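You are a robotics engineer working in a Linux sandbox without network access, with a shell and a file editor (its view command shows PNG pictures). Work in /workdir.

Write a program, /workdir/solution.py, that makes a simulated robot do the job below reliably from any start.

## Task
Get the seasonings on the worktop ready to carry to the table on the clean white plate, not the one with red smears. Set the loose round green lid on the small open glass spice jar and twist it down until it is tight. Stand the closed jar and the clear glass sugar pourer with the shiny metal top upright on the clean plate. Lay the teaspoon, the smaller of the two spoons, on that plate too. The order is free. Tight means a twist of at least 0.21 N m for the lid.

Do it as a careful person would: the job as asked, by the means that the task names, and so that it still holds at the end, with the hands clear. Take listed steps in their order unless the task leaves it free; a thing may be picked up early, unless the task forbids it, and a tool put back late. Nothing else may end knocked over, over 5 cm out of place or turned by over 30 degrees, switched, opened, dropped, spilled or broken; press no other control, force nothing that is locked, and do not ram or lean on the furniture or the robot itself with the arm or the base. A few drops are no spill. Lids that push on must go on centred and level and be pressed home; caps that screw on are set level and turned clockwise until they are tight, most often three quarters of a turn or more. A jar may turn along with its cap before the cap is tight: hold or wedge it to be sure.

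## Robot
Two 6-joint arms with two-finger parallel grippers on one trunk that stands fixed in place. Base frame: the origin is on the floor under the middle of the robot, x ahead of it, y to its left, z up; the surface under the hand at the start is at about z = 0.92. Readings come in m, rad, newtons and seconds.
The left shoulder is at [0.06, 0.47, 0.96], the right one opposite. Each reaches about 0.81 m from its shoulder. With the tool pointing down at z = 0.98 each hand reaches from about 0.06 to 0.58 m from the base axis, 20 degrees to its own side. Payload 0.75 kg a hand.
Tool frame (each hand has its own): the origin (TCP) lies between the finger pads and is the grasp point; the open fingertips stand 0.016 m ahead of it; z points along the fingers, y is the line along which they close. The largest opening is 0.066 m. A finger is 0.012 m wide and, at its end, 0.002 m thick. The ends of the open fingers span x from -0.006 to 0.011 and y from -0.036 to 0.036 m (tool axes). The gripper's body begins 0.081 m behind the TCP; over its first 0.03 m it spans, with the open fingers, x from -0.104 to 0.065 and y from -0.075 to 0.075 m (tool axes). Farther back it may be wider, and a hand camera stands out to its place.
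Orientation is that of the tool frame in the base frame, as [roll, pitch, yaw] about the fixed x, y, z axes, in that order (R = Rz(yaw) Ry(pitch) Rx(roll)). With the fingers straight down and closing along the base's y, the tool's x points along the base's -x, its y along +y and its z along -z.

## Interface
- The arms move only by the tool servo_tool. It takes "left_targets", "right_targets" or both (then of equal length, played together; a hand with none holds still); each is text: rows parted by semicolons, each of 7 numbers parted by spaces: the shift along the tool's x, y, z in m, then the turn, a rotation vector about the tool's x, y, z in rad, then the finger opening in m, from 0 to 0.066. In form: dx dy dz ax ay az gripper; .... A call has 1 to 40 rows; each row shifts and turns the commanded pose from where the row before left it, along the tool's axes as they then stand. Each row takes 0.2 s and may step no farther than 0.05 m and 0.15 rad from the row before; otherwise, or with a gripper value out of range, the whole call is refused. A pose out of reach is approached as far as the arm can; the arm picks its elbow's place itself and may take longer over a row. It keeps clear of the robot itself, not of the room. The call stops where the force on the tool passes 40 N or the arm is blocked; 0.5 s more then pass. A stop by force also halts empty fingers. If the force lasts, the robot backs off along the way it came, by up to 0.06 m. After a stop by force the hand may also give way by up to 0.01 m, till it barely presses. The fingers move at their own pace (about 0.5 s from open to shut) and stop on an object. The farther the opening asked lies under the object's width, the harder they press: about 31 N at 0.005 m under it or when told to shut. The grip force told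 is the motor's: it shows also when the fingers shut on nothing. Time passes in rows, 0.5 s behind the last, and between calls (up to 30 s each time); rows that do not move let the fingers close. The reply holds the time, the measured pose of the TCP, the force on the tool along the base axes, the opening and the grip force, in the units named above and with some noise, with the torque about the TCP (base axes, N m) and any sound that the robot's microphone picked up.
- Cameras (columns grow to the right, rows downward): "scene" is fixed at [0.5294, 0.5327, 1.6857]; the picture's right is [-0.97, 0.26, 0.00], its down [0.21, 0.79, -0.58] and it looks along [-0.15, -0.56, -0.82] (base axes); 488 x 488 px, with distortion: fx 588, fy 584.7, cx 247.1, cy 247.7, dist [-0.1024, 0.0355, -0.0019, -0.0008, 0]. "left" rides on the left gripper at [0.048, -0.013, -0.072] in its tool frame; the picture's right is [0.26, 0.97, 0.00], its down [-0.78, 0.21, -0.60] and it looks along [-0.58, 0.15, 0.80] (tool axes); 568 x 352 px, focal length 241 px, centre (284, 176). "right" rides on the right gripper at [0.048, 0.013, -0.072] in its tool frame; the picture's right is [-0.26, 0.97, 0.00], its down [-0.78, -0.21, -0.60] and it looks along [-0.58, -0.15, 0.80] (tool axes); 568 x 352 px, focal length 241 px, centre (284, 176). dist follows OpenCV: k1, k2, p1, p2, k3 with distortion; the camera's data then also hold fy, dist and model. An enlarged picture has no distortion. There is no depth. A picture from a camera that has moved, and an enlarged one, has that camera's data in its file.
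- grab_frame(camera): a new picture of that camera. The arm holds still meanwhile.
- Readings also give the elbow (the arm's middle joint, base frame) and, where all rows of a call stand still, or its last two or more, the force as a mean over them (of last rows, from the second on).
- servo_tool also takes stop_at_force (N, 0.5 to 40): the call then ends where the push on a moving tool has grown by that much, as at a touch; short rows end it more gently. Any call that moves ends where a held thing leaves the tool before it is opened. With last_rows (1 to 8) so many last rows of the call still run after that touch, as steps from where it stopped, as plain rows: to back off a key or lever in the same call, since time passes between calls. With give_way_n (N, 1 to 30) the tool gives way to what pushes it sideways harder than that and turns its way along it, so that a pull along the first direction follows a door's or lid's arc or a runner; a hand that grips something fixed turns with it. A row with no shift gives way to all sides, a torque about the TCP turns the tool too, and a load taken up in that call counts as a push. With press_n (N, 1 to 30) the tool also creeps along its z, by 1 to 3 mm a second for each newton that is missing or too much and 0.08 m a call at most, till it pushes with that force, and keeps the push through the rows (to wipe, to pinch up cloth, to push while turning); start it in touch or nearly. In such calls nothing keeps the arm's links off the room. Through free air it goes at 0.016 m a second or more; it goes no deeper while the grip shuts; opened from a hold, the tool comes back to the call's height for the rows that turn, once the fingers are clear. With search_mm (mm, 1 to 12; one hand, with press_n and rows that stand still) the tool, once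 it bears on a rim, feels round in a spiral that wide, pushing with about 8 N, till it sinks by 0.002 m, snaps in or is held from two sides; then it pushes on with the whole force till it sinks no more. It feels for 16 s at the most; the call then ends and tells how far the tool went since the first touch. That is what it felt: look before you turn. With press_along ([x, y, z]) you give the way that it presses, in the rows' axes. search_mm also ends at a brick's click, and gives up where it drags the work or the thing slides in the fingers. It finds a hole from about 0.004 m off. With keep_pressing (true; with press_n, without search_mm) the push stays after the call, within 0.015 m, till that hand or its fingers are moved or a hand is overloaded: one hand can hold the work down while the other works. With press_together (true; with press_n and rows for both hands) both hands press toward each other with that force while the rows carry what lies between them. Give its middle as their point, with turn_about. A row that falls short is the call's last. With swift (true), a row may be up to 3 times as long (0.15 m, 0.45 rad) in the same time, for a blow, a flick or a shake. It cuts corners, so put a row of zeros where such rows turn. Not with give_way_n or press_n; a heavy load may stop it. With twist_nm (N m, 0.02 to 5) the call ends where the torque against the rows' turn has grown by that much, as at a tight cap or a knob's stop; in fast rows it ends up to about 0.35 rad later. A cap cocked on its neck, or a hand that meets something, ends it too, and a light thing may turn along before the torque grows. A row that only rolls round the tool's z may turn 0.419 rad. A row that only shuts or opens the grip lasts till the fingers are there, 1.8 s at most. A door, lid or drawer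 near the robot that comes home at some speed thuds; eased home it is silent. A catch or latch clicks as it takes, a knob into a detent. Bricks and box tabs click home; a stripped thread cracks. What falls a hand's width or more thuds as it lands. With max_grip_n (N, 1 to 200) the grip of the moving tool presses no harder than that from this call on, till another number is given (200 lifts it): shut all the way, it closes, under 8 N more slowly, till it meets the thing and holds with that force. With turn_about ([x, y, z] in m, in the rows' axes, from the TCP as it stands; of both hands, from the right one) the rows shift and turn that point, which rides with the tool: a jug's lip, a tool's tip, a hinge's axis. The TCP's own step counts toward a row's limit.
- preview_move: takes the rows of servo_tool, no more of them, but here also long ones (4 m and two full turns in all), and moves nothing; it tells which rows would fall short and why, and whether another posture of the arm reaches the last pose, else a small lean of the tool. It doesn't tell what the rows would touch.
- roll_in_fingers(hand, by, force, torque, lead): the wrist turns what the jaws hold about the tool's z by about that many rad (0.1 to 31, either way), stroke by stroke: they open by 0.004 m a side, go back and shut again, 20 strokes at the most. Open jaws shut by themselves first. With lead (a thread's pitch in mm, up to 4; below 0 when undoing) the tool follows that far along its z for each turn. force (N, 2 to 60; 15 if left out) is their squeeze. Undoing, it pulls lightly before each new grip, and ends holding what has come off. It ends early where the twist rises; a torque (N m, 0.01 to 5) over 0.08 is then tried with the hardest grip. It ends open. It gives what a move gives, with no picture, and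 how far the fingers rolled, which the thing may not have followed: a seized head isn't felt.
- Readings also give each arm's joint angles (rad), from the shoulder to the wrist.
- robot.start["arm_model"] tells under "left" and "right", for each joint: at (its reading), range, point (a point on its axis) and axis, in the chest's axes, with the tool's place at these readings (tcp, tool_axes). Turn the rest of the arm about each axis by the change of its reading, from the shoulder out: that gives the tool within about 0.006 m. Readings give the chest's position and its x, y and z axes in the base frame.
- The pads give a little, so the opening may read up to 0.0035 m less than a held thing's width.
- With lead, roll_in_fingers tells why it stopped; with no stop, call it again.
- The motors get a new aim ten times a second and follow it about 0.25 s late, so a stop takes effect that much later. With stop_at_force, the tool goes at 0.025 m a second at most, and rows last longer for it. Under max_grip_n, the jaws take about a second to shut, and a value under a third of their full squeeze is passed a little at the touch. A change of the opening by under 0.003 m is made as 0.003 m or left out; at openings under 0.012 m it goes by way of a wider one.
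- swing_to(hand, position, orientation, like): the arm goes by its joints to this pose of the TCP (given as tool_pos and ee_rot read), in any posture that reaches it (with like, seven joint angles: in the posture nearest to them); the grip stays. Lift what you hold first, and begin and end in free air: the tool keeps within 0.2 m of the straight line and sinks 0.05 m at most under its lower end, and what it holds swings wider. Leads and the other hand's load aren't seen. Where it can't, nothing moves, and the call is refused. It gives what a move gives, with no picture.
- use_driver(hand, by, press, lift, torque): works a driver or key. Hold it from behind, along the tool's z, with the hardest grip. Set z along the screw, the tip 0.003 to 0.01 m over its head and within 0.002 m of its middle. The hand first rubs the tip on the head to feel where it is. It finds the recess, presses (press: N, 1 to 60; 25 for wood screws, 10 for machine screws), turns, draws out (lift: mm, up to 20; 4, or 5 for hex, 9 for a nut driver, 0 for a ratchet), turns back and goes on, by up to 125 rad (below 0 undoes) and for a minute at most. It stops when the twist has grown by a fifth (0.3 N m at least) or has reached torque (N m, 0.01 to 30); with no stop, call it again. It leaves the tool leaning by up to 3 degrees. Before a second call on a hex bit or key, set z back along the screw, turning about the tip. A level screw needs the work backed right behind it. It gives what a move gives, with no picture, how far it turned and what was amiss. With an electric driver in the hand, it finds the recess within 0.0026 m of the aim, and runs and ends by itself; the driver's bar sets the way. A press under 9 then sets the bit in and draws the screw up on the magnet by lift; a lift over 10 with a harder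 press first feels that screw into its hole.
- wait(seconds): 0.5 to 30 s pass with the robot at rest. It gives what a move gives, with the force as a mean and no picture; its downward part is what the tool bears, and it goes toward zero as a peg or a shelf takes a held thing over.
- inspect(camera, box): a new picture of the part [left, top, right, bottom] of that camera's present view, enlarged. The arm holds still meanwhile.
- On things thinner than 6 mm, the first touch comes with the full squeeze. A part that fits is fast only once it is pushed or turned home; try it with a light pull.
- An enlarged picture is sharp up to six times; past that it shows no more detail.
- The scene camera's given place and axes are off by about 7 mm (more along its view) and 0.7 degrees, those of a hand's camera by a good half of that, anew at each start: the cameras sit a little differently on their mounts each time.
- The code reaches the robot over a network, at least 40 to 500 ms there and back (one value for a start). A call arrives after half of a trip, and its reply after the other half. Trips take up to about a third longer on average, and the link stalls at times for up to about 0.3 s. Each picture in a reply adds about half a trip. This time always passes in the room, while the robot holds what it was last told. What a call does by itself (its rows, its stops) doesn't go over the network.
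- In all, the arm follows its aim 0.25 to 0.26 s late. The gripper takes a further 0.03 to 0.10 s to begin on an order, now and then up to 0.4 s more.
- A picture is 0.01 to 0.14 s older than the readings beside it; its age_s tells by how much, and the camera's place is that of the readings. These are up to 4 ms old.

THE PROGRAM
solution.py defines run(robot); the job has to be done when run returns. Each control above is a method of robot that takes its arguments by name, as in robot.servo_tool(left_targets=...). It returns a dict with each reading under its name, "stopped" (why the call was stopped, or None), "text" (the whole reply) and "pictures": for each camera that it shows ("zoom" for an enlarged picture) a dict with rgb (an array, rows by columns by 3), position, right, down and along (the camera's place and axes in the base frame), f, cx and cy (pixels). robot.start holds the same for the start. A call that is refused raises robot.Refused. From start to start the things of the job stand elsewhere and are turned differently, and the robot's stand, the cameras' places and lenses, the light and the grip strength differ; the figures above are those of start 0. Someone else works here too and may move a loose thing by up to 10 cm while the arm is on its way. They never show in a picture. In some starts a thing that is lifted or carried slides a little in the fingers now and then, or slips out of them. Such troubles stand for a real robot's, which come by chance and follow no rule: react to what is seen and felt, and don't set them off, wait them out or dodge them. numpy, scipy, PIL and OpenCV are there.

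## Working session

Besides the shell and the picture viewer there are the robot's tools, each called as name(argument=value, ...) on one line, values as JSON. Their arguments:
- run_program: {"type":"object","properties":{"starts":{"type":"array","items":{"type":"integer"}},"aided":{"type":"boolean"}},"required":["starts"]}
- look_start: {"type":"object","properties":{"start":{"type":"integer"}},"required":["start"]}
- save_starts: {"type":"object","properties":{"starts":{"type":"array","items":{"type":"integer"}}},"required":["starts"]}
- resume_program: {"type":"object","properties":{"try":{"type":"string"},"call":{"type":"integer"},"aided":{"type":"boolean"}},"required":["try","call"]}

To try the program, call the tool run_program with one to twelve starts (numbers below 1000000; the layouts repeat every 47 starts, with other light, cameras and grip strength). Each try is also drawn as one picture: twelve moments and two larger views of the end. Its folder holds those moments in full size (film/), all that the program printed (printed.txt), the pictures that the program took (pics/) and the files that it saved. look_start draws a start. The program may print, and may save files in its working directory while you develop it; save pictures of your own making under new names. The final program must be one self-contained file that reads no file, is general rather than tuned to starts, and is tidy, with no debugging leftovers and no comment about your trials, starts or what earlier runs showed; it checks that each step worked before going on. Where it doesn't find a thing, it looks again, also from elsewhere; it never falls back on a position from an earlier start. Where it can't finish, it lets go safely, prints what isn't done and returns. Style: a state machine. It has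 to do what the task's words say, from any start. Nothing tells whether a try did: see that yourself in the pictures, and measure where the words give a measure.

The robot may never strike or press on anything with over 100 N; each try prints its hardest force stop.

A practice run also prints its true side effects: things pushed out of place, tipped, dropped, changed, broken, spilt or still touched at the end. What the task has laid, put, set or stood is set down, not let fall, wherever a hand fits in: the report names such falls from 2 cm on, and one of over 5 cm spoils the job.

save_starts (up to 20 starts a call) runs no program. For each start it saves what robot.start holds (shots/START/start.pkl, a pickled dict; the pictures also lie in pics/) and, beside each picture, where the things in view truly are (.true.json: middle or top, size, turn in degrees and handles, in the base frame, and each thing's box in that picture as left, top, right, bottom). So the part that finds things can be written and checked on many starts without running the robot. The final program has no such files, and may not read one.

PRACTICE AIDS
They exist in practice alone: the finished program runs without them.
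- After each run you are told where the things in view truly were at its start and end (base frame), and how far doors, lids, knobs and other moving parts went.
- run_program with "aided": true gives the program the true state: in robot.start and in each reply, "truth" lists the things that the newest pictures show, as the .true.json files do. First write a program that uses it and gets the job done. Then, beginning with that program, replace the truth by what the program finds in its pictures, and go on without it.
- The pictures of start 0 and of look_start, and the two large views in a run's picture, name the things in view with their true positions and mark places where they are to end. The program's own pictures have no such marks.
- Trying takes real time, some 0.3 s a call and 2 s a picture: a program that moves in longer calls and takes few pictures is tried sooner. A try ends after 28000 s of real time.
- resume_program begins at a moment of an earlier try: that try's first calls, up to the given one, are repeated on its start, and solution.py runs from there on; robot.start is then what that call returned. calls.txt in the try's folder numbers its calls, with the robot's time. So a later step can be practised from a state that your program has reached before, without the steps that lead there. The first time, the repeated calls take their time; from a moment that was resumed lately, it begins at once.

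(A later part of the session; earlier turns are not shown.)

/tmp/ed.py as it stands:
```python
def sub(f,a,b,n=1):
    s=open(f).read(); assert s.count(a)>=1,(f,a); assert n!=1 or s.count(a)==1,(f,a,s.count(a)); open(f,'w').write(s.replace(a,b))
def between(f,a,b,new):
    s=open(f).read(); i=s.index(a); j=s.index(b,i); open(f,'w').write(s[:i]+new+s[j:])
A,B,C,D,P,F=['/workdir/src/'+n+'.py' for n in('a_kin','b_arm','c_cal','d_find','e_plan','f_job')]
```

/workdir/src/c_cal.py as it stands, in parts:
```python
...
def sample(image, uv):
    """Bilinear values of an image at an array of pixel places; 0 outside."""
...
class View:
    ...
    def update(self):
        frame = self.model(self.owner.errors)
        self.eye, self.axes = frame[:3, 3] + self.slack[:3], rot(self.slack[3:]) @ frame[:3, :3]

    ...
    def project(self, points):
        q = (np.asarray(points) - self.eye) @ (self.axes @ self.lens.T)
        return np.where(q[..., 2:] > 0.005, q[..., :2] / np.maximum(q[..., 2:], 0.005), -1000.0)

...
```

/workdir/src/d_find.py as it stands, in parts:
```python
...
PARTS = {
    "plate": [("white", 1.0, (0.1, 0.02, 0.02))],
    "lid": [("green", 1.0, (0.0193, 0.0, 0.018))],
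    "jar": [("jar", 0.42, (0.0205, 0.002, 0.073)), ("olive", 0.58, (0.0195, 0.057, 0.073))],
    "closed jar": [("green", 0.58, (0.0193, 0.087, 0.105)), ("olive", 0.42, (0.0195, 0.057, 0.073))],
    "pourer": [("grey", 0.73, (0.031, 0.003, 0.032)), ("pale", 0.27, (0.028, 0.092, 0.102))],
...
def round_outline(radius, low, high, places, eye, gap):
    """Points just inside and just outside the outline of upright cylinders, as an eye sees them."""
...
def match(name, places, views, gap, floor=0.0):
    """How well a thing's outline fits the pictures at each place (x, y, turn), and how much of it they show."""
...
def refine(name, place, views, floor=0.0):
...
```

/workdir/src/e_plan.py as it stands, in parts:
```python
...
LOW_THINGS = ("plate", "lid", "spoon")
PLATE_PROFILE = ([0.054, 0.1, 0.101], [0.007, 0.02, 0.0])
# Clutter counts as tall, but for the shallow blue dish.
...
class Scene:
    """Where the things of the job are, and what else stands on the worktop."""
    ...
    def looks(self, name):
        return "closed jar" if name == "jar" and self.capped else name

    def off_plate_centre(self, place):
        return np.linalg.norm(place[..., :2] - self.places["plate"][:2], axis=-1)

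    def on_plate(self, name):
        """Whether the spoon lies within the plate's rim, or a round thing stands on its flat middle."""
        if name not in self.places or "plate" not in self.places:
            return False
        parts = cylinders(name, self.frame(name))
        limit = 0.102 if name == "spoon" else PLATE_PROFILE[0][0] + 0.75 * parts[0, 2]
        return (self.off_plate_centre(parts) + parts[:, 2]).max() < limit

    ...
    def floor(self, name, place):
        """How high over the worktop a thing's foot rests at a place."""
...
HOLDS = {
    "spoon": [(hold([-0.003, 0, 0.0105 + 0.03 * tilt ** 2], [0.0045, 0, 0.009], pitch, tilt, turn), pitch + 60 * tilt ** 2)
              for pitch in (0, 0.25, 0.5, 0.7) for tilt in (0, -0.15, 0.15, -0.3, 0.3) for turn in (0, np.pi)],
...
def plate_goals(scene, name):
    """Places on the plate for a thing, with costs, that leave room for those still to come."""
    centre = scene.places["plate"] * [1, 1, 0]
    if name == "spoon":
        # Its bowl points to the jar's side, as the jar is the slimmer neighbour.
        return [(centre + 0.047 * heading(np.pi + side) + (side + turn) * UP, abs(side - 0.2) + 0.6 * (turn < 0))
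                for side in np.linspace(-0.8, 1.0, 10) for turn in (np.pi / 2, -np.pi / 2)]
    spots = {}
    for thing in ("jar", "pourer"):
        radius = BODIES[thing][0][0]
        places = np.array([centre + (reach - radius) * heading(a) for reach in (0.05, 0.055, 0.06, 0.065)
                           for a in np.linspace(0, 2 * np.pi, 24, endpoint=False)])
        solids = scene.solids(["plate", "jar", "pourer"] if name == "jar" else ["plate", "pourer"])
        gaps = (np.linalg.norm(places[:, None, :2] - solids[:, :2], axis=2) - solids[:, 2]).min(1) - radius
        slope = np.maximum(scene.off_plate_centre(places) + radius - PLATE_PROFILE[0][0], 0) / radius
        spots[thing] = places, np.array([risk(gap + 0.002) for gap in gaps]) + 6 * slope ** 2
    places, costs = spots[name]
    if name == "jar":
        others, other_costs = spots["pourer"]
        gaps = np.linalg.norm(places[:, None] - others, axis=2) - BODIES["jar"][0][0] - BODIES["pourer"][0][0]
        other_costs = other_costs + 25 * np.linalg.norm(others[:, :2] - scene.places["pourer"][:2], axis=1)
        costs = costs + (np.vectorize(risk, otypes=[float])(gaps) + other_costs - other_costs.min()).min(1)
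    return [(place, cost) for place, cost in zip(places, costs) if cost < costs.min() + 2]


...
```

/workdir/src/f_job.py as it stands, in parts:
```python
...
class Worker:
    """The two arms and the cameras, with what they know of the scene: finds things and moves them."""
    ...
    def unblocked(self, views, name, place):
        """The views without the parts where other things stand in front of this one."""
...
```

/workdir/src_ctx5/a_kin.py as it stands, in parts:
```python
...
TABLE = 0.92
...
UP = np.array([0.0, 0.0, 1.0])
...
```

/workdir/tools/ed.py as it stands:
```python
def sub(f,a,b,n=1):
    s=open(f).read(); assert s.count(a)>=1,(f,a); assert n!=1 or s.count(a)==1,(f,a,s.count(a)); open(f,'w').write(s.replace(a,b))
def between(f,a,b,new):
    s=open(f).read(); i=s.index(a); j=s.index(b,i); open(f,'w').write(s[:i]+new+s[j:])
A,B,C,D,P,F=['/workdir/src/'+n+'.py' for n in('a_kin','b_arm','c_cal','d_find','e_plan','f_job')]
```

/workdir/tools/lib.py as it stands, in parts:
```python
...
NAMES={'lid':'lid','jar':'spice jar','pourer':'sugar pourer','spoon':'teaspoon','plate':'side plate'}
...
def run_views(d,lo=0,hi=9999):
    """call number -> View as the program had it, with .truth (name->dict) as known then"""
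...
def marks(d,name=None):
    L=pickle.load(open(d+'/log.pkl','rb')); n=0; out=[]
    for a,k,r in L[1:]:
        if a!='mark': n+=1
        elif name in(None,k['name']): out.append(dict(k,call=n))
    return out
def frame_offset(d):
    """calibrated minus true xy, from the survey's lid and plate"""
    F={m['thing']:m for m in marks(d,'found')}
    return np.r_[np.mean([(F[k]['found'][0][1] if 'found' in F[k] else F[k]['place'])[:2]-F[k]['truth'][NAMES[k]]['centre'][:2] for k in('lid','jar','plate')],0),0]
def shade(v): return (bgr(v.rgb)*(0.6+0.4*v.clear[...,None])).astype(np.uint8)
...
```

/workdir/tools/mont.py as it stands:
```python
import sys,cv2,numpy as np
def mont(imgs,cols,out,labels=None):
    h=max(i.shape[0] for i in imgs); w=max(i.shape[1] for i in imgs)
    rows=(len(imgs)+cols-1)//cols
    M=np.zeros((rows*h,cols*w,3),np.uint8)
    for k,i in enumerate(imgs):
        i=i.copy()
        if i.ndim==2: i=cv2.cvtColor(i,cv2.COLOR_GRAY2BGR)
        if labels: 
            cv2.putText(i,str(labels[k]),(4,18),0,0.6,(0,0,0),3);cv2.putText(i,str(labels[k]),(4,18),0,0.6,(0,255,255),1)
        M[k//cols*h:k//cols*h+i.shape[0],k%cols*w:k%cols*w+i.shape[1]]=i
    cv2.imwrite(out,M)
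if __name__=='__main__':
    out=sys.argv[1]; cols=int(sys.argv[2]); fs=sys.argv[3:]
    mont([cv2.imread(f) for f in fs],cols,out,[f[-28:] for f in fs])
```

View /tmp/a.png

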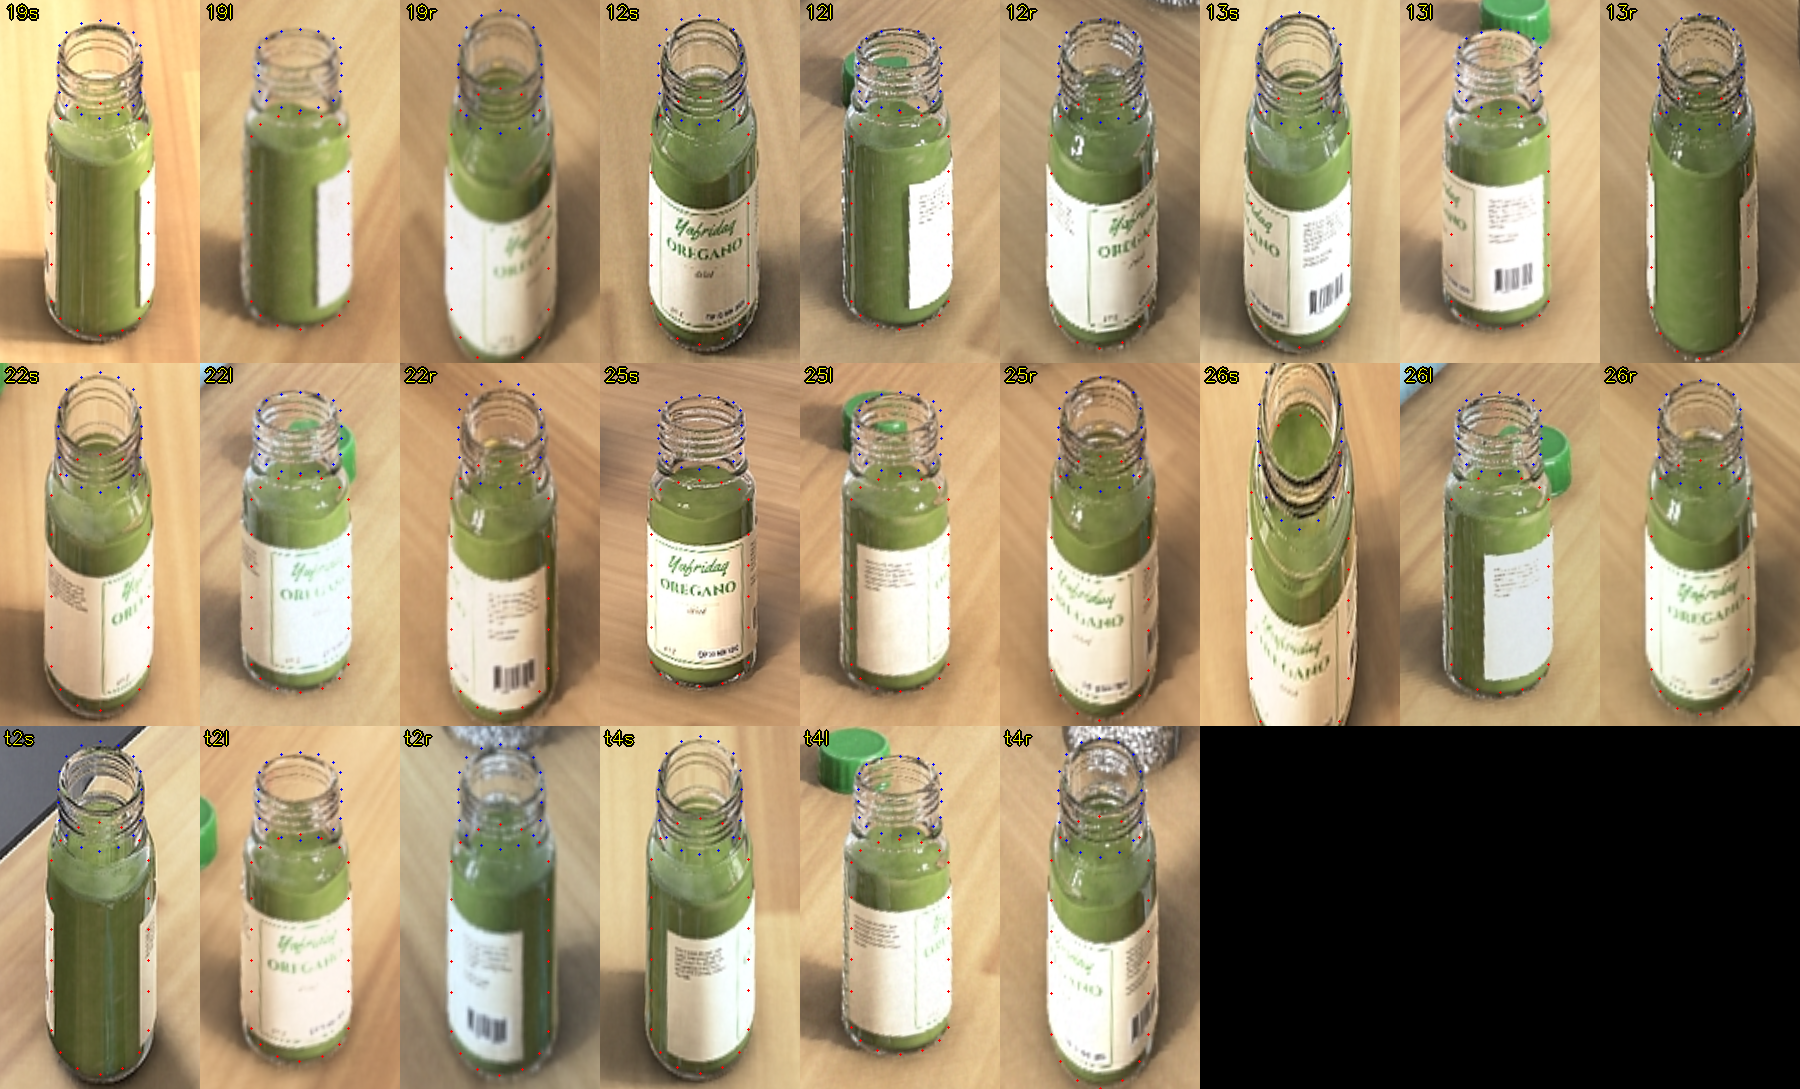

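```bash
cd /workdir; cat > tools/ds.py <<'E'
"""cases (watch views + truth) from logged runs, and comparison of PARTS variants"""
exec(open('/workdir/tools/lib.py').read())
from multiprocessing import Pool
RUNS=[d for d in sorted(glob.glob('/workdir/runs/*')) if d.split('/')[-1][:3]>='013' and os.path.exists(d+'/log.pkl')]
def cases(d,name,kinds=('again',),most=4):
    off=frame_offset(d); M=marks(d); out=[]; last=None
    for m in M:
        if m['name'] not in kinds or m.get('thing')!=name or NAMES[name] not in m['truth']: continue
        if m['name']=='review' and m['seen']<.5: continue
        t=m['truth'][NAMES[name]]
        if name!='spoon' and t['tilt']>12: continue
        p=np.r_[np.array(t['centre'][:2])+off[:2],np.radians(t['yaw'])]
        key=(m['name'],tuple((p[:2]/.004).round()),'lid' in m['places'],tuple(np.round(m['tools'][0][:3,3]/.02)),tuple(np.round(m['tools'][1][:3,3]/.02)))
        if key in [o['key'] for o in out]: continue
        pl=dict(m['places']); pt=m['truth'].get('side plate')
        out.append(dict(key=key,kind=m['name'],call=m['call'],p=p,t=t,places=pl,capped='lid' not in pl and name!='lid' and m['truth']['lid']['centre'][2]>1.0,tools=m['tools']))
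    return out[:most] if len(out)<=most else [out[i] for i in np.linspace(0,len(out)-1,most).astype(int)]
def worker(c):
    j=Worker.__new__(Worker); j.scene=Scene(); j.held=None; j.scene.places=dict(c['places']); j.scene.capped=c['capped']; return j
def _one(a):
    d,name,kinds,variants,most=a; R=[]
    C=cases(d,name,kinds,most)
    if not C: return R
    for c in C:
        W=list(run_views(d,c['call']-2,c['call']).values())
        if len(W)<2: continue
        j=worker(c); kind=j.scene.looks(name); row=[]
        for var in variants:
            keep=dict(PARTS); g=dict(globals()); PARTS.update(var.get('PARTS',{})); globals().update(var.get('G',{}))
            if var.get('colours'):
                for v in W: var['colours'](v)
            clear=j.unblocked(W,name,c['p']); best=None
            for s in ([0,0],[.012,0],[-.012,0],[0,.012],[0,-.012]):
                p=refine(kind,c['p']+np.r_[s,0],clear,j.scene.floor(name,c['p']+np.r_[s,0])); sc=match(kind,p[None],clear,.004,j.scene.floor(name,p))[0][0]
                if best is None or sc>best[0]: best=sc,p
            row.append((best[0],*((best[1]-c['p'])[:2]*1e3)))
            PARTS.update(keep); globals().update({k:g[k] for k in var.get('G',{})})
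        R.append((d.split('/')[-1],c['call'],kind+('*' if j.scene.floor(name,c['p'])>0 else '')+' '+c['kind'],row))
    return R
def compare(name,variants,kinds=('again',),most=4,runs=None,show=6):
    global VARS
    with Pool(2) as p: R=sum(p.map(_one,[(d,name,kinds,variants,most) for d in runs or RUNS],1),[])
    for g in sorted({r[2] for r in R}):
        Q=[r for r in R if r[2]==g]; print(g,len(Q))
        for k,var in enumerate(variants):
            a=np.array([r[3][k] for r in Q]); e=np.hypot(a[:,1],a[:,2]); w=np.argsort(-e)[:2]
            print('   %-14s score min %.2f mean %.2f | err mean %.1f p90 %.1f max %.1f bias %.1f %.1f'%(var['n'],a[:,0].min(),a[:,0].mean(),e.mean(),np.percentile(e,90),e.max(),a[:,1].mean(),a[:,2].mean()),[Q[i][0][:3]+'/'+Q[i][0][9:]+'@%d'%Q[i][1] for i in w])
    return R
E
cat > /tmp/j2.py <<'E'
exec(open('/workdir/tools/ds.py').read())
def V(n,jar,closed): return dict(n=n,PARTS={'jar':jar,'closed jar':closed})
G=("green", (0.0193, 0.087, 0.105))
vs=[dict(n='now'),
V('top64',[("jar", 0.42, (0.0205, 0.002, 0.064)), ("olive", 0.58, (0.0195, 0.052, 0.064))],[("green",.58,G[1]),("olive",.42,(0.0195, 0.052, 0.064))]),
V('top68',[("jar", 0.42, (0.0205, 0.002, 0.068)), ("olive", 0.58, (0.0195, 0.054, 0.068))],[("green",.58,G[1]),("olive",.42,(0.0195, 0.054, 0.068))]),
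V('66+neck',[("jar", 0.4, (0.0205, 0.002, 0.066)), ("olive", 0.3, (0.0195, 0.053, 0.066)),("busy",.3,(.0165,.085,.1))],[("green",.5,G[1]),("olive",.2,(0.0195, 0.053, 0.066)),("jar",.3,(0.0205, 0.002, 0.066))]),
V('body+neck',[("jar", 0.6, (0.0205, 0.002, 0.066)),("busy",.4,(.0175,.085,.1))],[("green",.6,G[1]),("jar",.4,(0.0205, 0.002, 0.066))]),
V('neck',[("busy",1,(.0175,.085,.1))],[("green",1,G[1])]),
V('body',[("jar", 1, (0.0205, 0.002, 0.066))],[("jar",1,(0.0205, 0.002, 0.066))]),
]
compare('jar',vs,most=5)
E
time python3 /tmp/j2.py
```

```text
closed jar again 15
   now            score min 0.60 mean 0.73 | err mean 1.6 p90 3.0 max 3.4 bias -0.2 0.7 ['013/0@201', '015/7@215']
   top64          score min 0.66 mean 0.78 | err mean 1.8 p90 3.0 max 3.5 bias -0.1 0.9 ['013/0@201', '015/8@209']
   top68          score min 0.64 mean 0.77 | err mean 1.8 p90 3.1 max 3.4 bias 0.1 0.8 ['013/0@201', '015/8@209']
   66+neck        score min 0.63 mean 0.75 | err mean 1.2 p90 2.4 max 2.8 bias -0.1 0.6 ['013/0@201', '016/13@233']
   body+neck      score min 0.65 mean 0.78 | err mean 1.5 p90 2.6 max 3.1 bias -0.1 0.8 ['013/0@201', '015/4@244']
   neck           score min 0.75 mean 0.90 | err mean 2.3 p90 3.1 max 3.5 bias 0.0 0.7 ['013/0@201', '015/7@215']
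   body           score min 0.46 mean 0.55 | err mean 1.3 p90 1.7 max 4.5 bias 0.2 -0.4 ['014/30@206', '016/13@233']
closed jar* again 16
   now            score min 0.55 mean 0.69 | err mean 2.5 p90 4.8 max 5.4 bias -1.4 -0.5 ['016/12@223', '015/12@244']
   top64          score min 0.67 mean 0.76 | err mean 1.3 p90 2.3 max 2.8 bias -0.8 0.3 ['015/4@277', '015/7@241']
   top68          score min 0.60 mean 0.74 | err mean 1.5 p90 2.4 max 2.5 bias -0.8 0.3 ['015/7@241', '015/4@277']
   66+neck        score min 0.53 mean 0.61 | err mean 1.2 p90 1.7 max 1.8 bias -0.8 0.3 ['013/3@273', '013/5@234']
   body+neck      score min 0.49 mean 0.59 | err mean 1.5 p90 2.2 max 4.7 bias -0.9 -0.2 ['015/12@244', '015/12@252']
   neck           score min 0.67 mean 0.81 | err mean 3.2 p90 5.9 max 6.4 bias -0.8 -1.1 ['016/12@223', '015/12@244']
   body           score min 0.13 mean 0.24 | err mean 6.2 p90 17.7 max 22.0 bias -4.8 1.2 ['016/26@222', '014/30@247']
jar again 22
   now            score min 0.46 mean 0.60 | err mean 1.3 p90 1.6 max 11.2 bias -0.2 0.5 ['016/19@54', '014/30@95']
   top64          score min 0.61 mean 0.69 | err mean 1.5 p90 2.5 max 3.7 bias -0.3 -0.5 ['014/30@95', '014/4@237']
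   top68          score min 0.61 mean 0.71 | err mean 1.3 p90 2.2 max 5.1 bias 0.1 -0.1 ['014/30@95', '016/19@106']
   66+neck        score min 0.57 mean 0.63 | err mean 1.2 p90 1.6 max 5.9 bias 0.2 -0.4 ['014/30@95', '013/5@98']
   body+neck      score min 0.50 mean 0.62 | err mean 1.0 p90 1.8 max 4.4 bias 0.5 -0.2 ['014/30@95', '013/5@98']
   neck           score min 0.39 mean 0.60 | err mean 1.3 p90 1.8 max 2.0 bias 1.0 -0.2 ['014/30@95', '015/12@119']
   body           score min 0.54 mean 0.63 | err mean 1.2 p90 1.7 max 5.7 bias -0.0 -0.4 ['014/30@95', '013/5@98']
real	0m28.421s
user	0m48.879s
sys	0m1.605s
```

```bash
cd /workdir; cat > /tmp/j3.py <<'E'
exec(open('/workdir/tools/ds.py').read())
def V(n,jar,closed): return dict(n=n,PARTS={'jar':jar,'closed jar':closed})
G=(0.0193, 0.087, 0.105)
vs=[dict(n='now'),
V('A',[("jar", 0.35, (0.0205, 0.002, 0.067)), ("olive", 0.25, (0.0195, 0.054, 0.067)),("busy",.4,(.017,.085,.1))],[("green",.5,G),("olive",.3,(0.0195, 0.053, 0.066)),("jar",.2,(0.0205, 0.002, 0.066))]),
V('B',[("jar", 0.35, (0.0205, 0.002, 0.065)), ("olive", 0.25, (0.0195, 0.053, 0.065)),("busy",.4,(.018,.083,.1))],[("green",.5,(.0193,.086,.104)),("olive",.3,(0.0195, 0.053, 0.065)),("jar",.2,(0.0205, 0.002, 0.065))]),
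V('C',[("jar", 0.45, (0.0205, 0.002, 0.068)), ("olive", 0.15, (0.0195, 0.054, 0.068)),("busy",.4,(.0175,.08,.1))],[("green",.5,(.0193,.0855,.1035)),("olive",.35,(0.0195, 0.053, 0.067)),("jar",.15,(0.0205, 0.002, 0.067))]),
]
compare('jar',vs,kinds=('again','review'),most=14)
E
time python3 /tmp/j3.py
cat > /tmp/j4.py <<'E'
exec(open('/workdir/tools/ds.py').read())
def rect(v,c,floor,img,half=.05,top=.15,s=.0006):
    d=v.eye[:2]-c[:2]; d/=np.linalg.norm(d); t=np.array([-d[1],d[0],0])
    U,Z=np.meshgrid(np.arange(-half,half,s),np.arange(top,-.045,-s))
    P=np.r_[c[:2],TABLE+floor]+U[...,None]*t+Z[...,None]*UP
    return sample(img,v.project(P))
ims=[];lab=[]
for d,k in [('016_start12',-1),('016_start13',-1),('016_start22',-1),('015_start4',-1),('015_start7',-1),('016_start25',0),('016_start26',0)]:
    d='runs/'+d; C=cases(d,'pourer',most=9)
    if not C: continue
    c=C[k]; p=c['p'][:2]; fl=worker(c).scene.floor('pourer',c['p'])
    for v in run_views(d,c['call']-2,c['call']).values():
        im=rect(v,p,fl,bgr(v.rgb)).copy()
        for col,(r,lo,hi) in (((0,0,255),(.031,.003,.032)),((255,0,0),(.028,.092,.102))):
            pts=round_outline(r,lo,hi,np.r_[p,0][None],v.eye-(TABLE+fl)*UP,0)[0][0]+(TABLE+fl)*UP
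            dd=v.eye[:2]-p; dd/=np.linalg.norm(dd); tt=np.array([-dd[1],dd[0],0]); n=np.r_[dd,0]; c0=np.r_[p,TABLE+fl]
            ray=pts-v.eye; hit=v.eye+ray*(((c0-v.eye)@n)/(ray@n))[:,None]
            for h in hit: cv2.circle(im,(int(((h-c0)@tt+.05)/.0006),int((.15-(h[2]-TABLE-fl))/.0006)),1,col,-1)
        ims.append(im); lab.append(d[-2:]+v.side[0])
mont(ims,11,'/tmp/a.png',lab)
E
python3 /tmp/j4.py
```

```text
closed jar again 15
   now            score min 0.60 mean 0.73 | err mean 1.6 p90 3.0 max 3.4 bias -0.2 0.7 ['013/0@201', '015/7@215']
   A              score min 0.63 mean 0.75 | err mean 1.3 p90 2.5 max 3.1 bias -0.1 0.6 ['013/0@201', '015/7@215']
   B              score min 0.67 mean 0.76 | err mean 1.0 p90 1.8 max 2.4 bias 0.1 0.3 ['013/0@201', '015/8@209']
   C              score min 0.64 mean 0.75 | err mean 0.9 p90 1.3 max 2.4 bias 0.3 0.2 ['013/0@201', '015/2@200']
closed jar review 27
   now            score min 0.57 mean 0.69 | err mean 1.5 p90 2.5 max 4.2 bias -0.5 -0.3 ['015/7@219', '016/12@204']
   A              score min 0.61 mean 0.71 | err mean 1.3 p90 2.3 max 4.1 bias -0.4 -0.3 ['015/7@219', '015/8@217']
   B              score min 0.61 mean 0.72 | err mean 0.9 p90 1.5 max 2.4 bias -0.1 -0.4 ['015/7@219', '015/8@217']
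   C              score min 0.59 mean 0.71 | err mean 0.9 p90 1.5 max 2.0 bias -0.0 -0.3 ['015/8@217', '016/22@218']
closed jar* again 14
   now            score min 0.55 mean 0.69 | err mean 2.6 p90 4.8 max 5.4 bias -1.4 -0.6 ['016/12@223', '015/12@244']
   A              score min 0.57 mean 0.65 | err mean 1.1 p90 1.6 max 2.1 bias -0.7 0.4 ['015/7@241', '015/8@235']
   B              score min 0.59 mean 0.69 | err mean 1.2 p90 1.6 max 1.7 bias -0.7 0.2 ['015/7@241', '013/5@234']
   C              score min 0.59 mean 0.70 | err mean 1.3 p90 2.1 max 2.7 bias -0.7 0.1 ['016/12@223', '015/7@241']
closed jar* review 19
   now            score min 0.19 mean 0.60 | err mean 4.6 p90 6.5 max 7.4 bias -2.2 0.4 ['016/12@227', '015/12@283']
   A              score min 0.17 mean 0.53 | err mean 3.1 p90 6.0 max 8.1 bias -1.4 1.6 ['015/12@283', '015/7@249']
   B              score min 0.17 mean 0.54 | err mean 2.4 p90 4.4 max 4.9 bias -1.0 1.4 ['015/12@283', '015/7@249']
   C              score min 0.17 mean 0.56 | err mean 2.4 p90 4.2 max 7.0 bias -1.1 1.3 ['015/12@248', '015/12@283']
jar again 19
   now            score min 0.46 mean 0.59 | err mean 1.4 p90 1.9 max 11.2 bias -0.2 0.5 ['016/19@54', '014/30@95']
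   A              score min 0.54 mean 0.64 | err mean 1.3 p90 2.1 max 4.8 bias 0.6 -0.3 ['014/30@95', '015/8@72']
   B              score min 0.59 mean 0.66 | err mean 1.0 p90 1.5 max 5.6 bias 0.3 -0.2 ['014/30@95', '015/8@72']
   C              score min 0.55 mean 0.64 | err mean 0.9 p90 1.6 max 2.9 bias 0.4 0.1 ['014/30@95', '013/0@98']
jar review 122
   now            score min 0.31 mean 0.54 | err mean 3.6 p90 13.0 max 30.9 bias -0.6 1.0 ['013/30@69', '015/8@116']
   A              score min 0.33 mean 0.54 | err mean 2.0 p90 2.9 max 24.0 bias 0.5 -0.4 ['013/30@69', '013/30@58']
   B              score min 0.33 mean 0.56 | err mean 1.7 p90 3.1 max 22.7 bias 0.4 -0.3 ['013/30@69', '013/30@58']
   C              score min 0.32 mean 0.54 | err mean 1.8 p90 2.5 max 24.1 bias 0.2 -0.1 ['013/30@69', '013/5@112']
real	1m29.544s
user	2m42.268s
sys	0m3.387s
```

View /tmp/a.png

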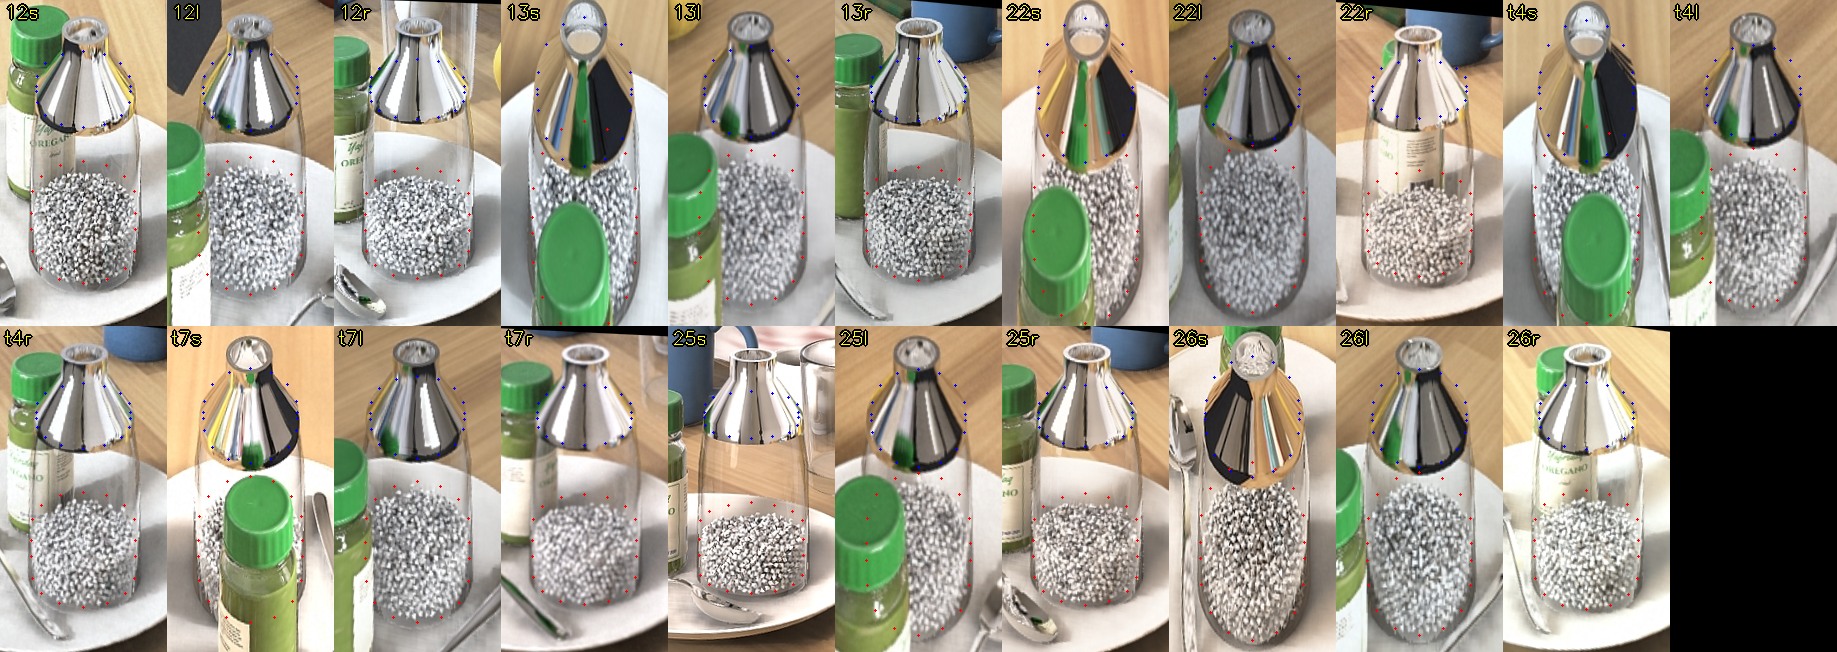

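```bash
cd /workdir; cat > /tmp/j5.py <<'E'
exec(open('/workdir/tools/ds.py').read())
def V(n,p): return dict(n=n,PARTS={'pourer':p})
cone=(0.028, 0.092, 0.102)
vs=[dict(n='now'),
V('27',[("grey", 0.73, (0.030, 0.004, 0.027)), ("pale", 0.27, cone)]),
V('27only',[("grey", 1, (0.030, 0.004, 0.027))]),
V('29only',[("grey", 1, (0.0305, 0.003, 0.029))]),
V('busy27',[("busy", 1, (0.031, 0.003, 0.028))]),
V('mix',[("grey", .45, (0.030, 0.004, 0.027)),("busy", .4, (0.031, 0.003, 0.028)), ("pale", 0.15, cone)]),
V('mix2',[("grey", .45, (0.030, 0.004, 0.027)),("busy", .4, (0.031, 0.003, 0.028)), ("busy", 0.15, (.014,.124,.135))]),
]
compare('pourer',vs,kinds=('again','review'),most=10)
E
time python3 /tmp/j5.py
```

```text
pourer again 6
   now            score min 0.54 mean 0.67 | err mean 3.7 p90 8.9 max 14.2 bias 0.8 -1.5 ['013/30@54', '015/12@307']
   27             score min 0.57 mean 0.68 | err mean 3.9 p90 9.2 max 14.9 bias 0.8 -2.6 ['013/30@54', '014/30@209']
   27only         score min 0.62 mean 0.76 | err mean 4.0 p90 9.6 max 15.5 bias 0.4 -2.8 ['013/30@54', '014/30@209']
   29only         score min 0.64 mean 0.79 | err mean 3.7 p90 8.4 max 14.6 bias 0.9 -2.6 ['013/30@54', '014/30@209']
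   busy27         score min 0.55 mean 0.67 | err mean 4.5 p90 7.5 max 10.6 bias -2.7 -1.3 ['013/30@54', '013/3@243']
   mix            score min 0.56 mean 0.70 | err mean 3.5 p90 7.9 max 12.3 bias 0.8 -2.0 ['013/30@54', '014/30@209']
   mix2           score min 0.57 mean 0.71 | err mean 4.2 p90 10.1 max 15.8 bias 0.3 -2.6 ['013/30@54', '014/30@209']
pourer review 143
   now            score min 0.30 mean 0.62 | err mean 3.1 p90 5.1 max 31.7 bias 0.8 1.4 ['013/30@62', '013/30@58']
   27             score min 0.32 mean 0.63 | err mean 2.6 p90 3.8 max 25.8 bias 0.6 0.5 ['013/30@58', '013/30@62']
   27only         score min 0.42 mean 0.73 | err mean 2.5 p90 3.5 max 24.8 bias 0.5 0.4 ['013/30@50', '013/30@62']
   29only         score min 0.37 mean 0.75 | err mean 2.2 p90 3.0 max 28.2 bias 0.9 0.8 ['013/30@58', '013/30@62']
   busy27         score min 0.37 mean 0.67 | err mean 3.6 p90 4.6 max 18.5 bias -1.7 -0.0 ['013/30@62', '013/30@58']
   mix            score min 0.40 mean 0.65 | err mean 2.6 p90 3.8 max 25.4 bias -0.1 -0.2 ['013/30@62', '013/30@50']
   mix2           score min 0.40 mean 0.65 | err mean 2.6 p90 4.2 max 25.6 bias -0.2 -0.2 ['013/30@58', '013/30@50']
pourer* again 13
   now            score min 0.36 mean 0.47 | err mean 5.4 p90 7.7 max 8.5 bias -3.1 -2.0 ['015/8@261', '016/25@308']
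   27             score min 0.36 mean 0.45 | err mean 6.1 p90 8.4 max 12.5 bias -3.3 -2.8 ['016/22@270', '016/26@249']
   27only         score min 0.41 mean 0.53 | err mean 5.9 p90 8.5 max 9.6 bias -2.0 -2.4 ['015/8@261', '016/26@249']
   29only         score min 0.49 mean 0.58 | err mean 5.4 p90 7.8 max 8.9 bias -2.6 -1.5 ['016/25@308', '016/26@249']
   busy27         score min 0.50 mean 0.59 | err mean 4.6 p90 6.2 max 6.3 bias -2.5 -1.0 ['015/8@261', '016/26@249']
   mix            score min 0.42 mean 0.51 | err mean 5.1 p90 7.2 max 7.9 bias -2.5 -1.2 ['016/26@249', '016/22@270']
   mix2           score min 0.46 mean 0.53 | err mean 5.2 p90 7.5 max 8.3 bias -2.2 -2.0 ['015/8@261', '016/26@249']
real	1m13.723s
user	2m16.793s
sys	0m2.494s
```

```bash
cd /workdir; cat > /tmp/j6.py <<'E'
exec(open('/workdir/tools/lib.py').read())
for d in sorted(glob.glob('runs/01[2-6]*')):
    if not os.path.exists(d+'/log.pkl'): continue
    M=marks(d); T=M[-1]['truth']; pc=np.array(T['side plate']['centre'])
    if np.linalg.norm(np.array(T['sugar pourer']['centre'])[:2]-pc[:2])>.07: continue
    o=[]
    for k in('pourer','jar','spoon'):
        t=T[NAMES[k]]; c=np.array(t['centre']); o.append('%s off %.0f z %.1f tilt %s'%(k,1e3*np.linalg.norm(c[:2]-pc[:2]),1e3*(c[2]-TABLE),t['tilt']))
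    print(d[5:],' | '.join(o),'gap %.0f'%(1e3*np.linalg.norm(np.array(T['sugar pourer']['centre'])[:2]-T['spice jar']['centre'][:2])-55.5))
print(T['sugar pourer'],T['side plate'])
E
python3 /tmp/j6.py
```

```text
012_start21 pourer off 29 z 74.0 tilt 0 | jar off 37 z 56.0 tilt 0 | spoon off 43 z 17.0 tilt 28 gap 11
013_start0 pourer off 31 z 74.0 tilt 0 | jar off 36 z 56.0 tilt 0 | spoon off 43 z 17.0 tilt 21 gap 9
013_start3 pourer off 29 z 74.0 tilt 0 | jar off 39 z 56.0 tilt 0 | spoon off 47 z 18.0 tilt 16 gap 13
013_start5 pourer off 29 z 74.0 tilt 0 | jar off 41 z 56.0 tilt 0 | spoon off 45 z 17.0 tilt 1 gap 11
014_start30 pourer off 31 z 74.0 tilt 0 | jar off 36 z 56.0 tilt 0 | spoon off 43 z 17.0 tilt 22 gap 9
015_start2 pourer off 30 z 74.0 tilt 0 | jar off 38 z 56.0 tilt 0 | spoon off 45 z 17.0 tilt 4 gap 9
015_start4 pourer off 33 z 74.0 tilt 0 | jar off 34 z 56.0 tilt 0 | spoon off 38 z 15.0 tilt 18 gap 9
015_start7 pourer off 29 z 74.0 tilt 0 | jar off 35 z 56.0 tilt 0 | spoon off 47 z 18.0 tilt 3 gap 8
015_start8 pourer off 32 z 74.0 tilt 0 | jar off 45 z 56.0 tilt 0 | spoon off 29 z 15.0 tilt 18 gap 9
016_start12 pourer off 31 z 74.0 tilt 0 | jar off 39 z 56.0 tilt 0 | spoon off 47 z 18.0 tilt 24 gap 12
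016_start13 pourer off 29 z 74.0 tilt 0 | jar off 38 z 56.0 tilt 0 | spoon off 48 z 18.0 tilt 23 gap 10
016_start22 pourer off 29 z 74.0 tilt 0 | jar off 39 z 56.0 tilt 0 | spoon off 46 z 17.0 tilt 2 gap 8
016_start25 pourer off 30 z 74.0 tilt 0 | jar off 37 z 56.0 tilt 0 | spoon off 39 z 16.0 tilt 22 gap 11
016_start26 pourer off 31 z 74.0 tilt 0 | jar off 35 z 56.0 tilt 0 | spoon off 41 z 17.0 tilt 33 gap 10
{'name': 'sugar pourer', 'centre': [0.346, 0.121, 0.994], 'size': [0.068, 0.068, 0.135], 'yaw': -141.0, 'tilt': 0, 'foot_top_z': [0.926, 1.061]} {'name': 'side plate', 'centre': [0.348, 0.152, 0.93], 'size': [0.2, 0.197, 0.02], 'yaw': -120.0, 'tilt': 0, 'foot_top_z': [0.92, 0.94]}
```

```bash
cd /workdir; cat > /tmp/e1.py <<'E'
exec(open('/workdir/tools/ed.py').read())
between(D,'    "jar": [("jar"','    "spoon": [','''    "jar": [("jar", 0.45, (0.0205, 0.002, 0.068)), ("olive", 0.15, (0.0195, 0.054, 0.068)),
            ("busy", 0.4, (0.0175, 0.08, 0.1))],
    "closed jar": [("jar", 0.15, (0.0205, 0.002, 0.067)), ("olive", 0.35, (0.0195, 0.053, 0.067)),
                   ("green", 0.5, (0.0193, 0.086, 0.104))],
    "pourer": [("grey", 0.6, (0.0305, 0.003, 0.029)), ("busy", 0.25, (0.031, 0.003, 0.028)),
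               ("pale", 0.15, (0.028, 0.092, 0.102))],
''')
sub(P,'PLATE_PROFILE = ([0.054, 0.1, 0.101], [0.007, 0.02, 0.0])','PLATE_PROFILE = ([0.062, 0.1, 0.101], [0.006, 0.02, 0.0])')
sub(P,'PLATE_PROFILE[0][0] + 0.75 * parts[0, 2]','PLATE_PROFILE[0][0] + 0.55 * parts[0, 2]')
sub(P,'slope = np.maximum(scene.off_plate_centre(places) + radius - PLATE_PROFILE[0][0], 0) / radius','slope = np.maximum(scene.off_plate_centre(places) + radius + 0.007 - PLATE_PROFILE[0][0], 0) / radius')
E
python3 /tmp/e1.py
cat > /tmp/j7.py <<'E'
exec(open('/workdir/tools/lib.py').read())
ims=[];lab=[]
for d in ['016_start19','016_start12','016_start13','015_start7']:
    d='runs/'+d; off=frame_offset(d); m=marks(d,'lid')[0]; c=m['call']; t=m['truth']['spice jar']; p=np.r_[np.array(t['centre'][:2])+off[:2],0]
    for v in run_views(d,c-1,c).values():
        im=shade(v)
        for c_,w,sh in PARTS['jar']:
            for q in v.project(round_outline(*sh,p[None],v.eye-TABLE*UP,0.0)[0][0]+TABLE*UP): cv2.circle(im,tuple(int(x) for x in q),2,(0,0,255),-1)
        ims.append(im); lab.append(d[-2:]+v.side[0])
        if v.side=='left':
            ims.append(np.dstack([v.colours['busy'],v.colours['olive'],v.colours['pale']]).__mul__(255).astype(np.uint8)); lab.append('')
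mont(ims,3,'/tmp/a.png',lab)
E
python3 /tmp/j7.py
```

```text
(no output)
```

View /tmp/a.png

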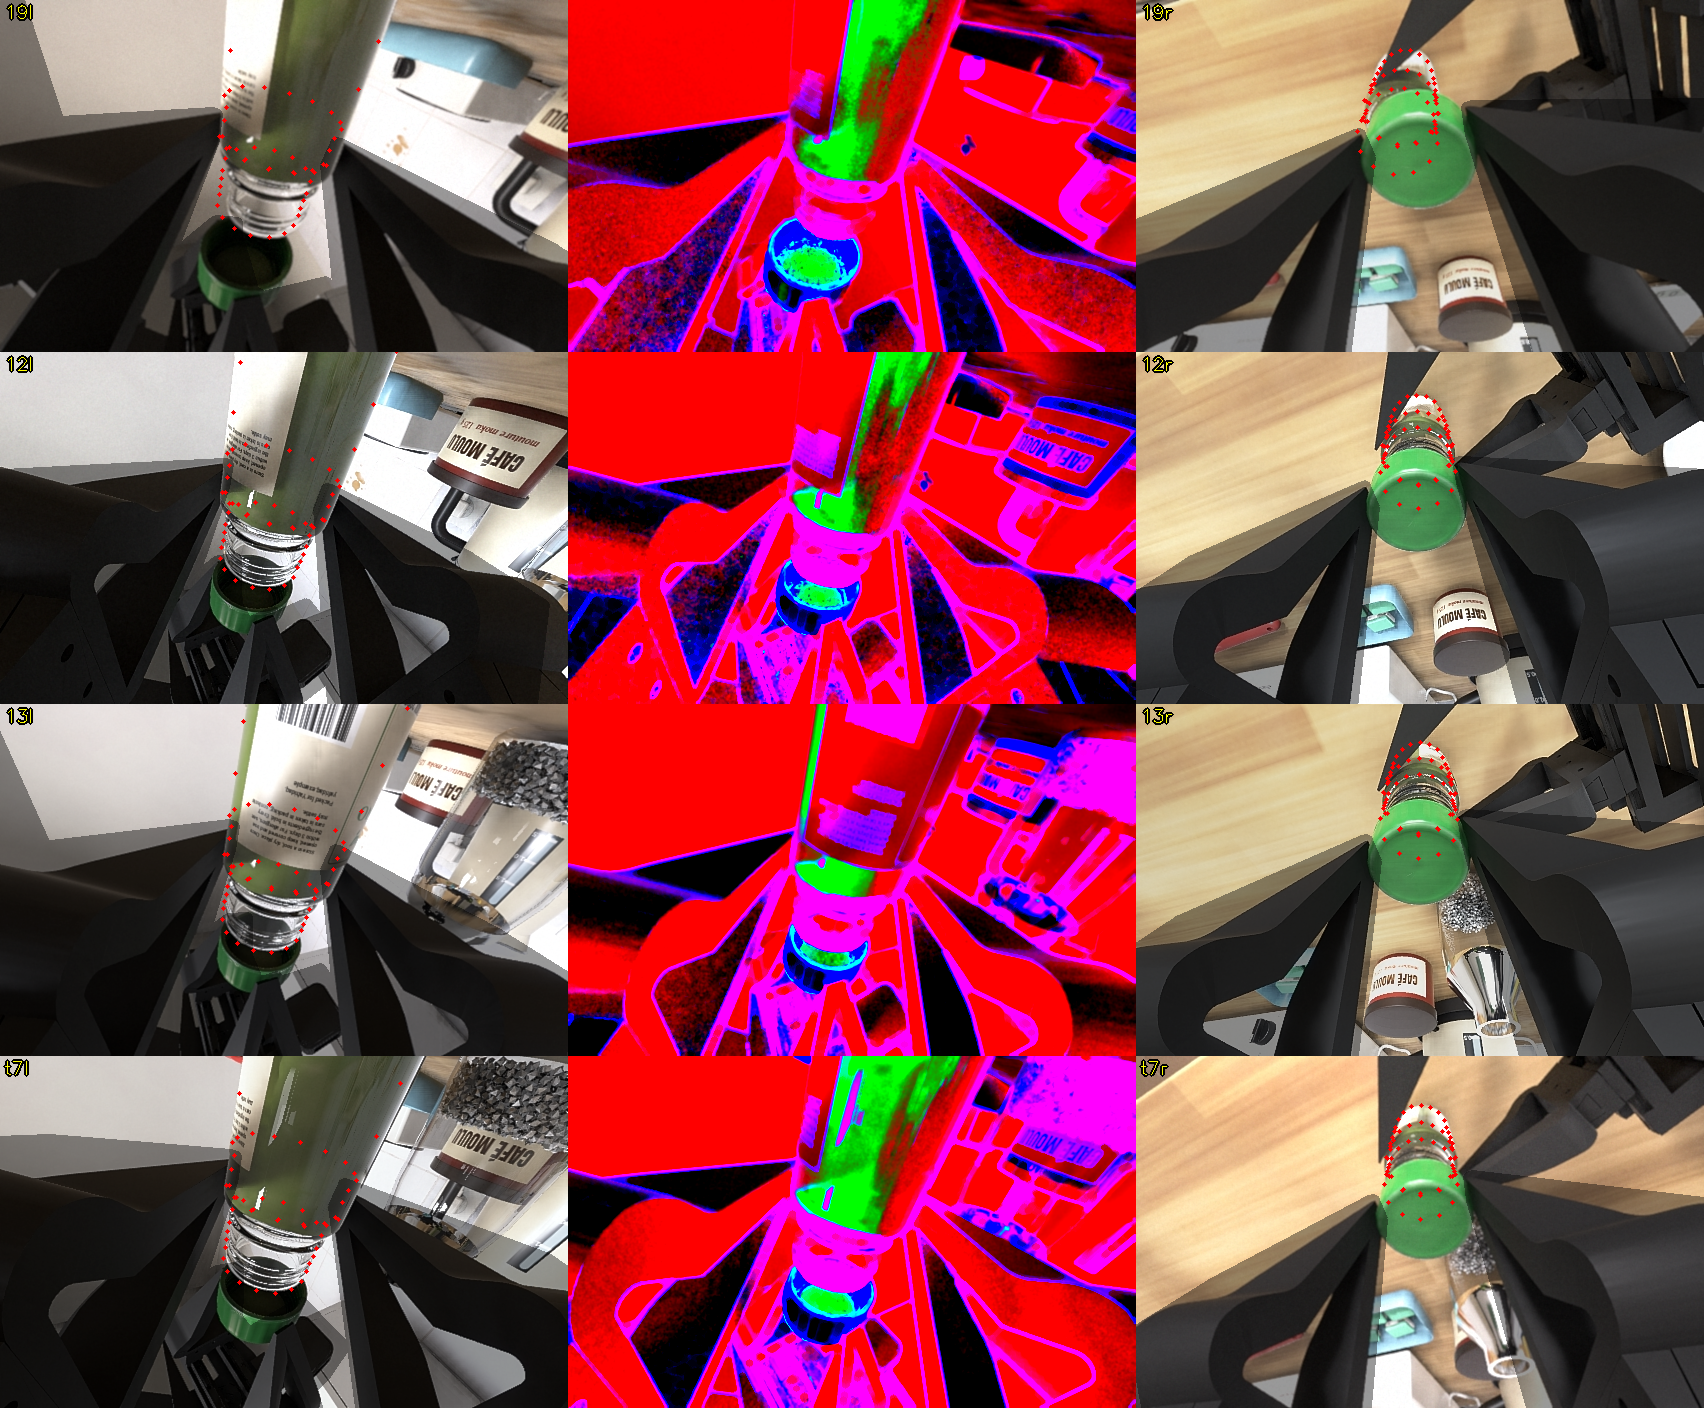

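```bash
cd /workdir; cat > /tmp/j8.py <<'E'
exec(open('/workdir/tools/lib.py').read())
for d in sorted(glob.glob('runs/01[3-6]*')):
    if not os.path.exists(d+'/log.pkl'): continue
    M=marks(d); o=[]
    for i,m in enumerate(M):
        if m['name']=='sought':
            pre=[x for x in M[:i] if x['name']=='lid'][-1]; ov=M[i-1]; post=M[i+1]; L=m['tools'][0]; f=L[:2,2]/np.linalg.norm(L[:2,2]); s=np.array([-f[1],f[0]])
            lid=np.array(pre['truth']['lid']['centre'][:2])+(ov['tools'][1]-pre['tools'][1])[:2,3]
            e=(lid-pre['truth']['spice jar']['centre'][:2])*1e3; T=post['truth']
            o.append('off(%.1f,%.1f) sank %.0f dz %.0f f%.0f sc%.2f true %.0f tilt %s'%(e@f,e@s,m['sank']*1e3,m['miss'][2]*1e3,post['floor']*1e3,post['score'],1e3*(T['lid']['foot_top_z'][0]-TABLE) if 'foot_top_z' in T['lid'] else 1e3*(T['lid']['centre'][2]-TABLE-.009),T['lid']['tilt']))
    if o: print(d[5:],' || '.join(o[:3]))
E
python3 /tmp/j8.py
```

```text
013_start0 off(0.5,-1.0) sank 1 dz -15 f91 sc0.56 true 88 tilt 2
013_start3 off(-1.8,-2.3) sank 12 dz -17 f89 sc0.64 true 88 tilt 0
013_start5 off(-0.8,1.1) sank 12 dz -15 f91 sc0.63 true 88 tilt 1
014_start30 off(1.4,-0.5) sank 11 dz -16 f89 sc0.62 true 87 tilt 5
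015_start12 off(1.0,-0.1) sank 1 dz -14 f88 sc0.58 true 88 tilt 1
015_start2 off(-0.6,-0.3) sank 12 dz -14 f93 sc0.38 true 88 tilt 1
015_start4 off(0.5,0.4) sank 13 dz -18 f89 sc0.65 true 88 tilt 1
015_start7 off(-1.5,0.7) sank 0 dz -5 f99 sc0.66 true 99 tilt 3 || off(0.5,0.8) sank 12 dz -18 f88 sc0.64 true 88 tilt 1
015_start8 off(0.3,-2.1) sank 12 dz -16 f90 sc0.66 true 88 tilt 0
016_start12 off(-0.1,-0.3) sank 1 dz -15 f85 sc0.63 true 88 tilt 2
016_start13 off(1.3,2.4) sank 9 dz -13 f88 sc0.46 true 83 tilt 20
016_start19 off(-10.7,0.4) sank 2 dz -6 f99 sc0.73 true 99 tilt 1 || off(-10.2,2.6) sank 1 dz -4 f104 sc0.35 true 99 tilt 1 || off(-11.5,-0.2) sank 0 dz -4 f99 sc0.68 true 100 tilt 0
016_start22 off(2.2,0.1) sank 11 dz -15 f88 sc0.60 true 88 tilt 1
016_start25 off(2.8,1.3) sank 5 dz -7 f92 sc0.33 true 87 tilt 19 || off(1.2,-2.0) sank 6 dz -9 f101 sc0.60 true 100 tilt 3 || off(2.9,-0.1) sank 1 dz -16 f85 sc0.63 true 88 tilt 1
016_start26 off(1.7,2.3) sank 11 dz -12 f90 sc0.59 true 87 tilt 9
```

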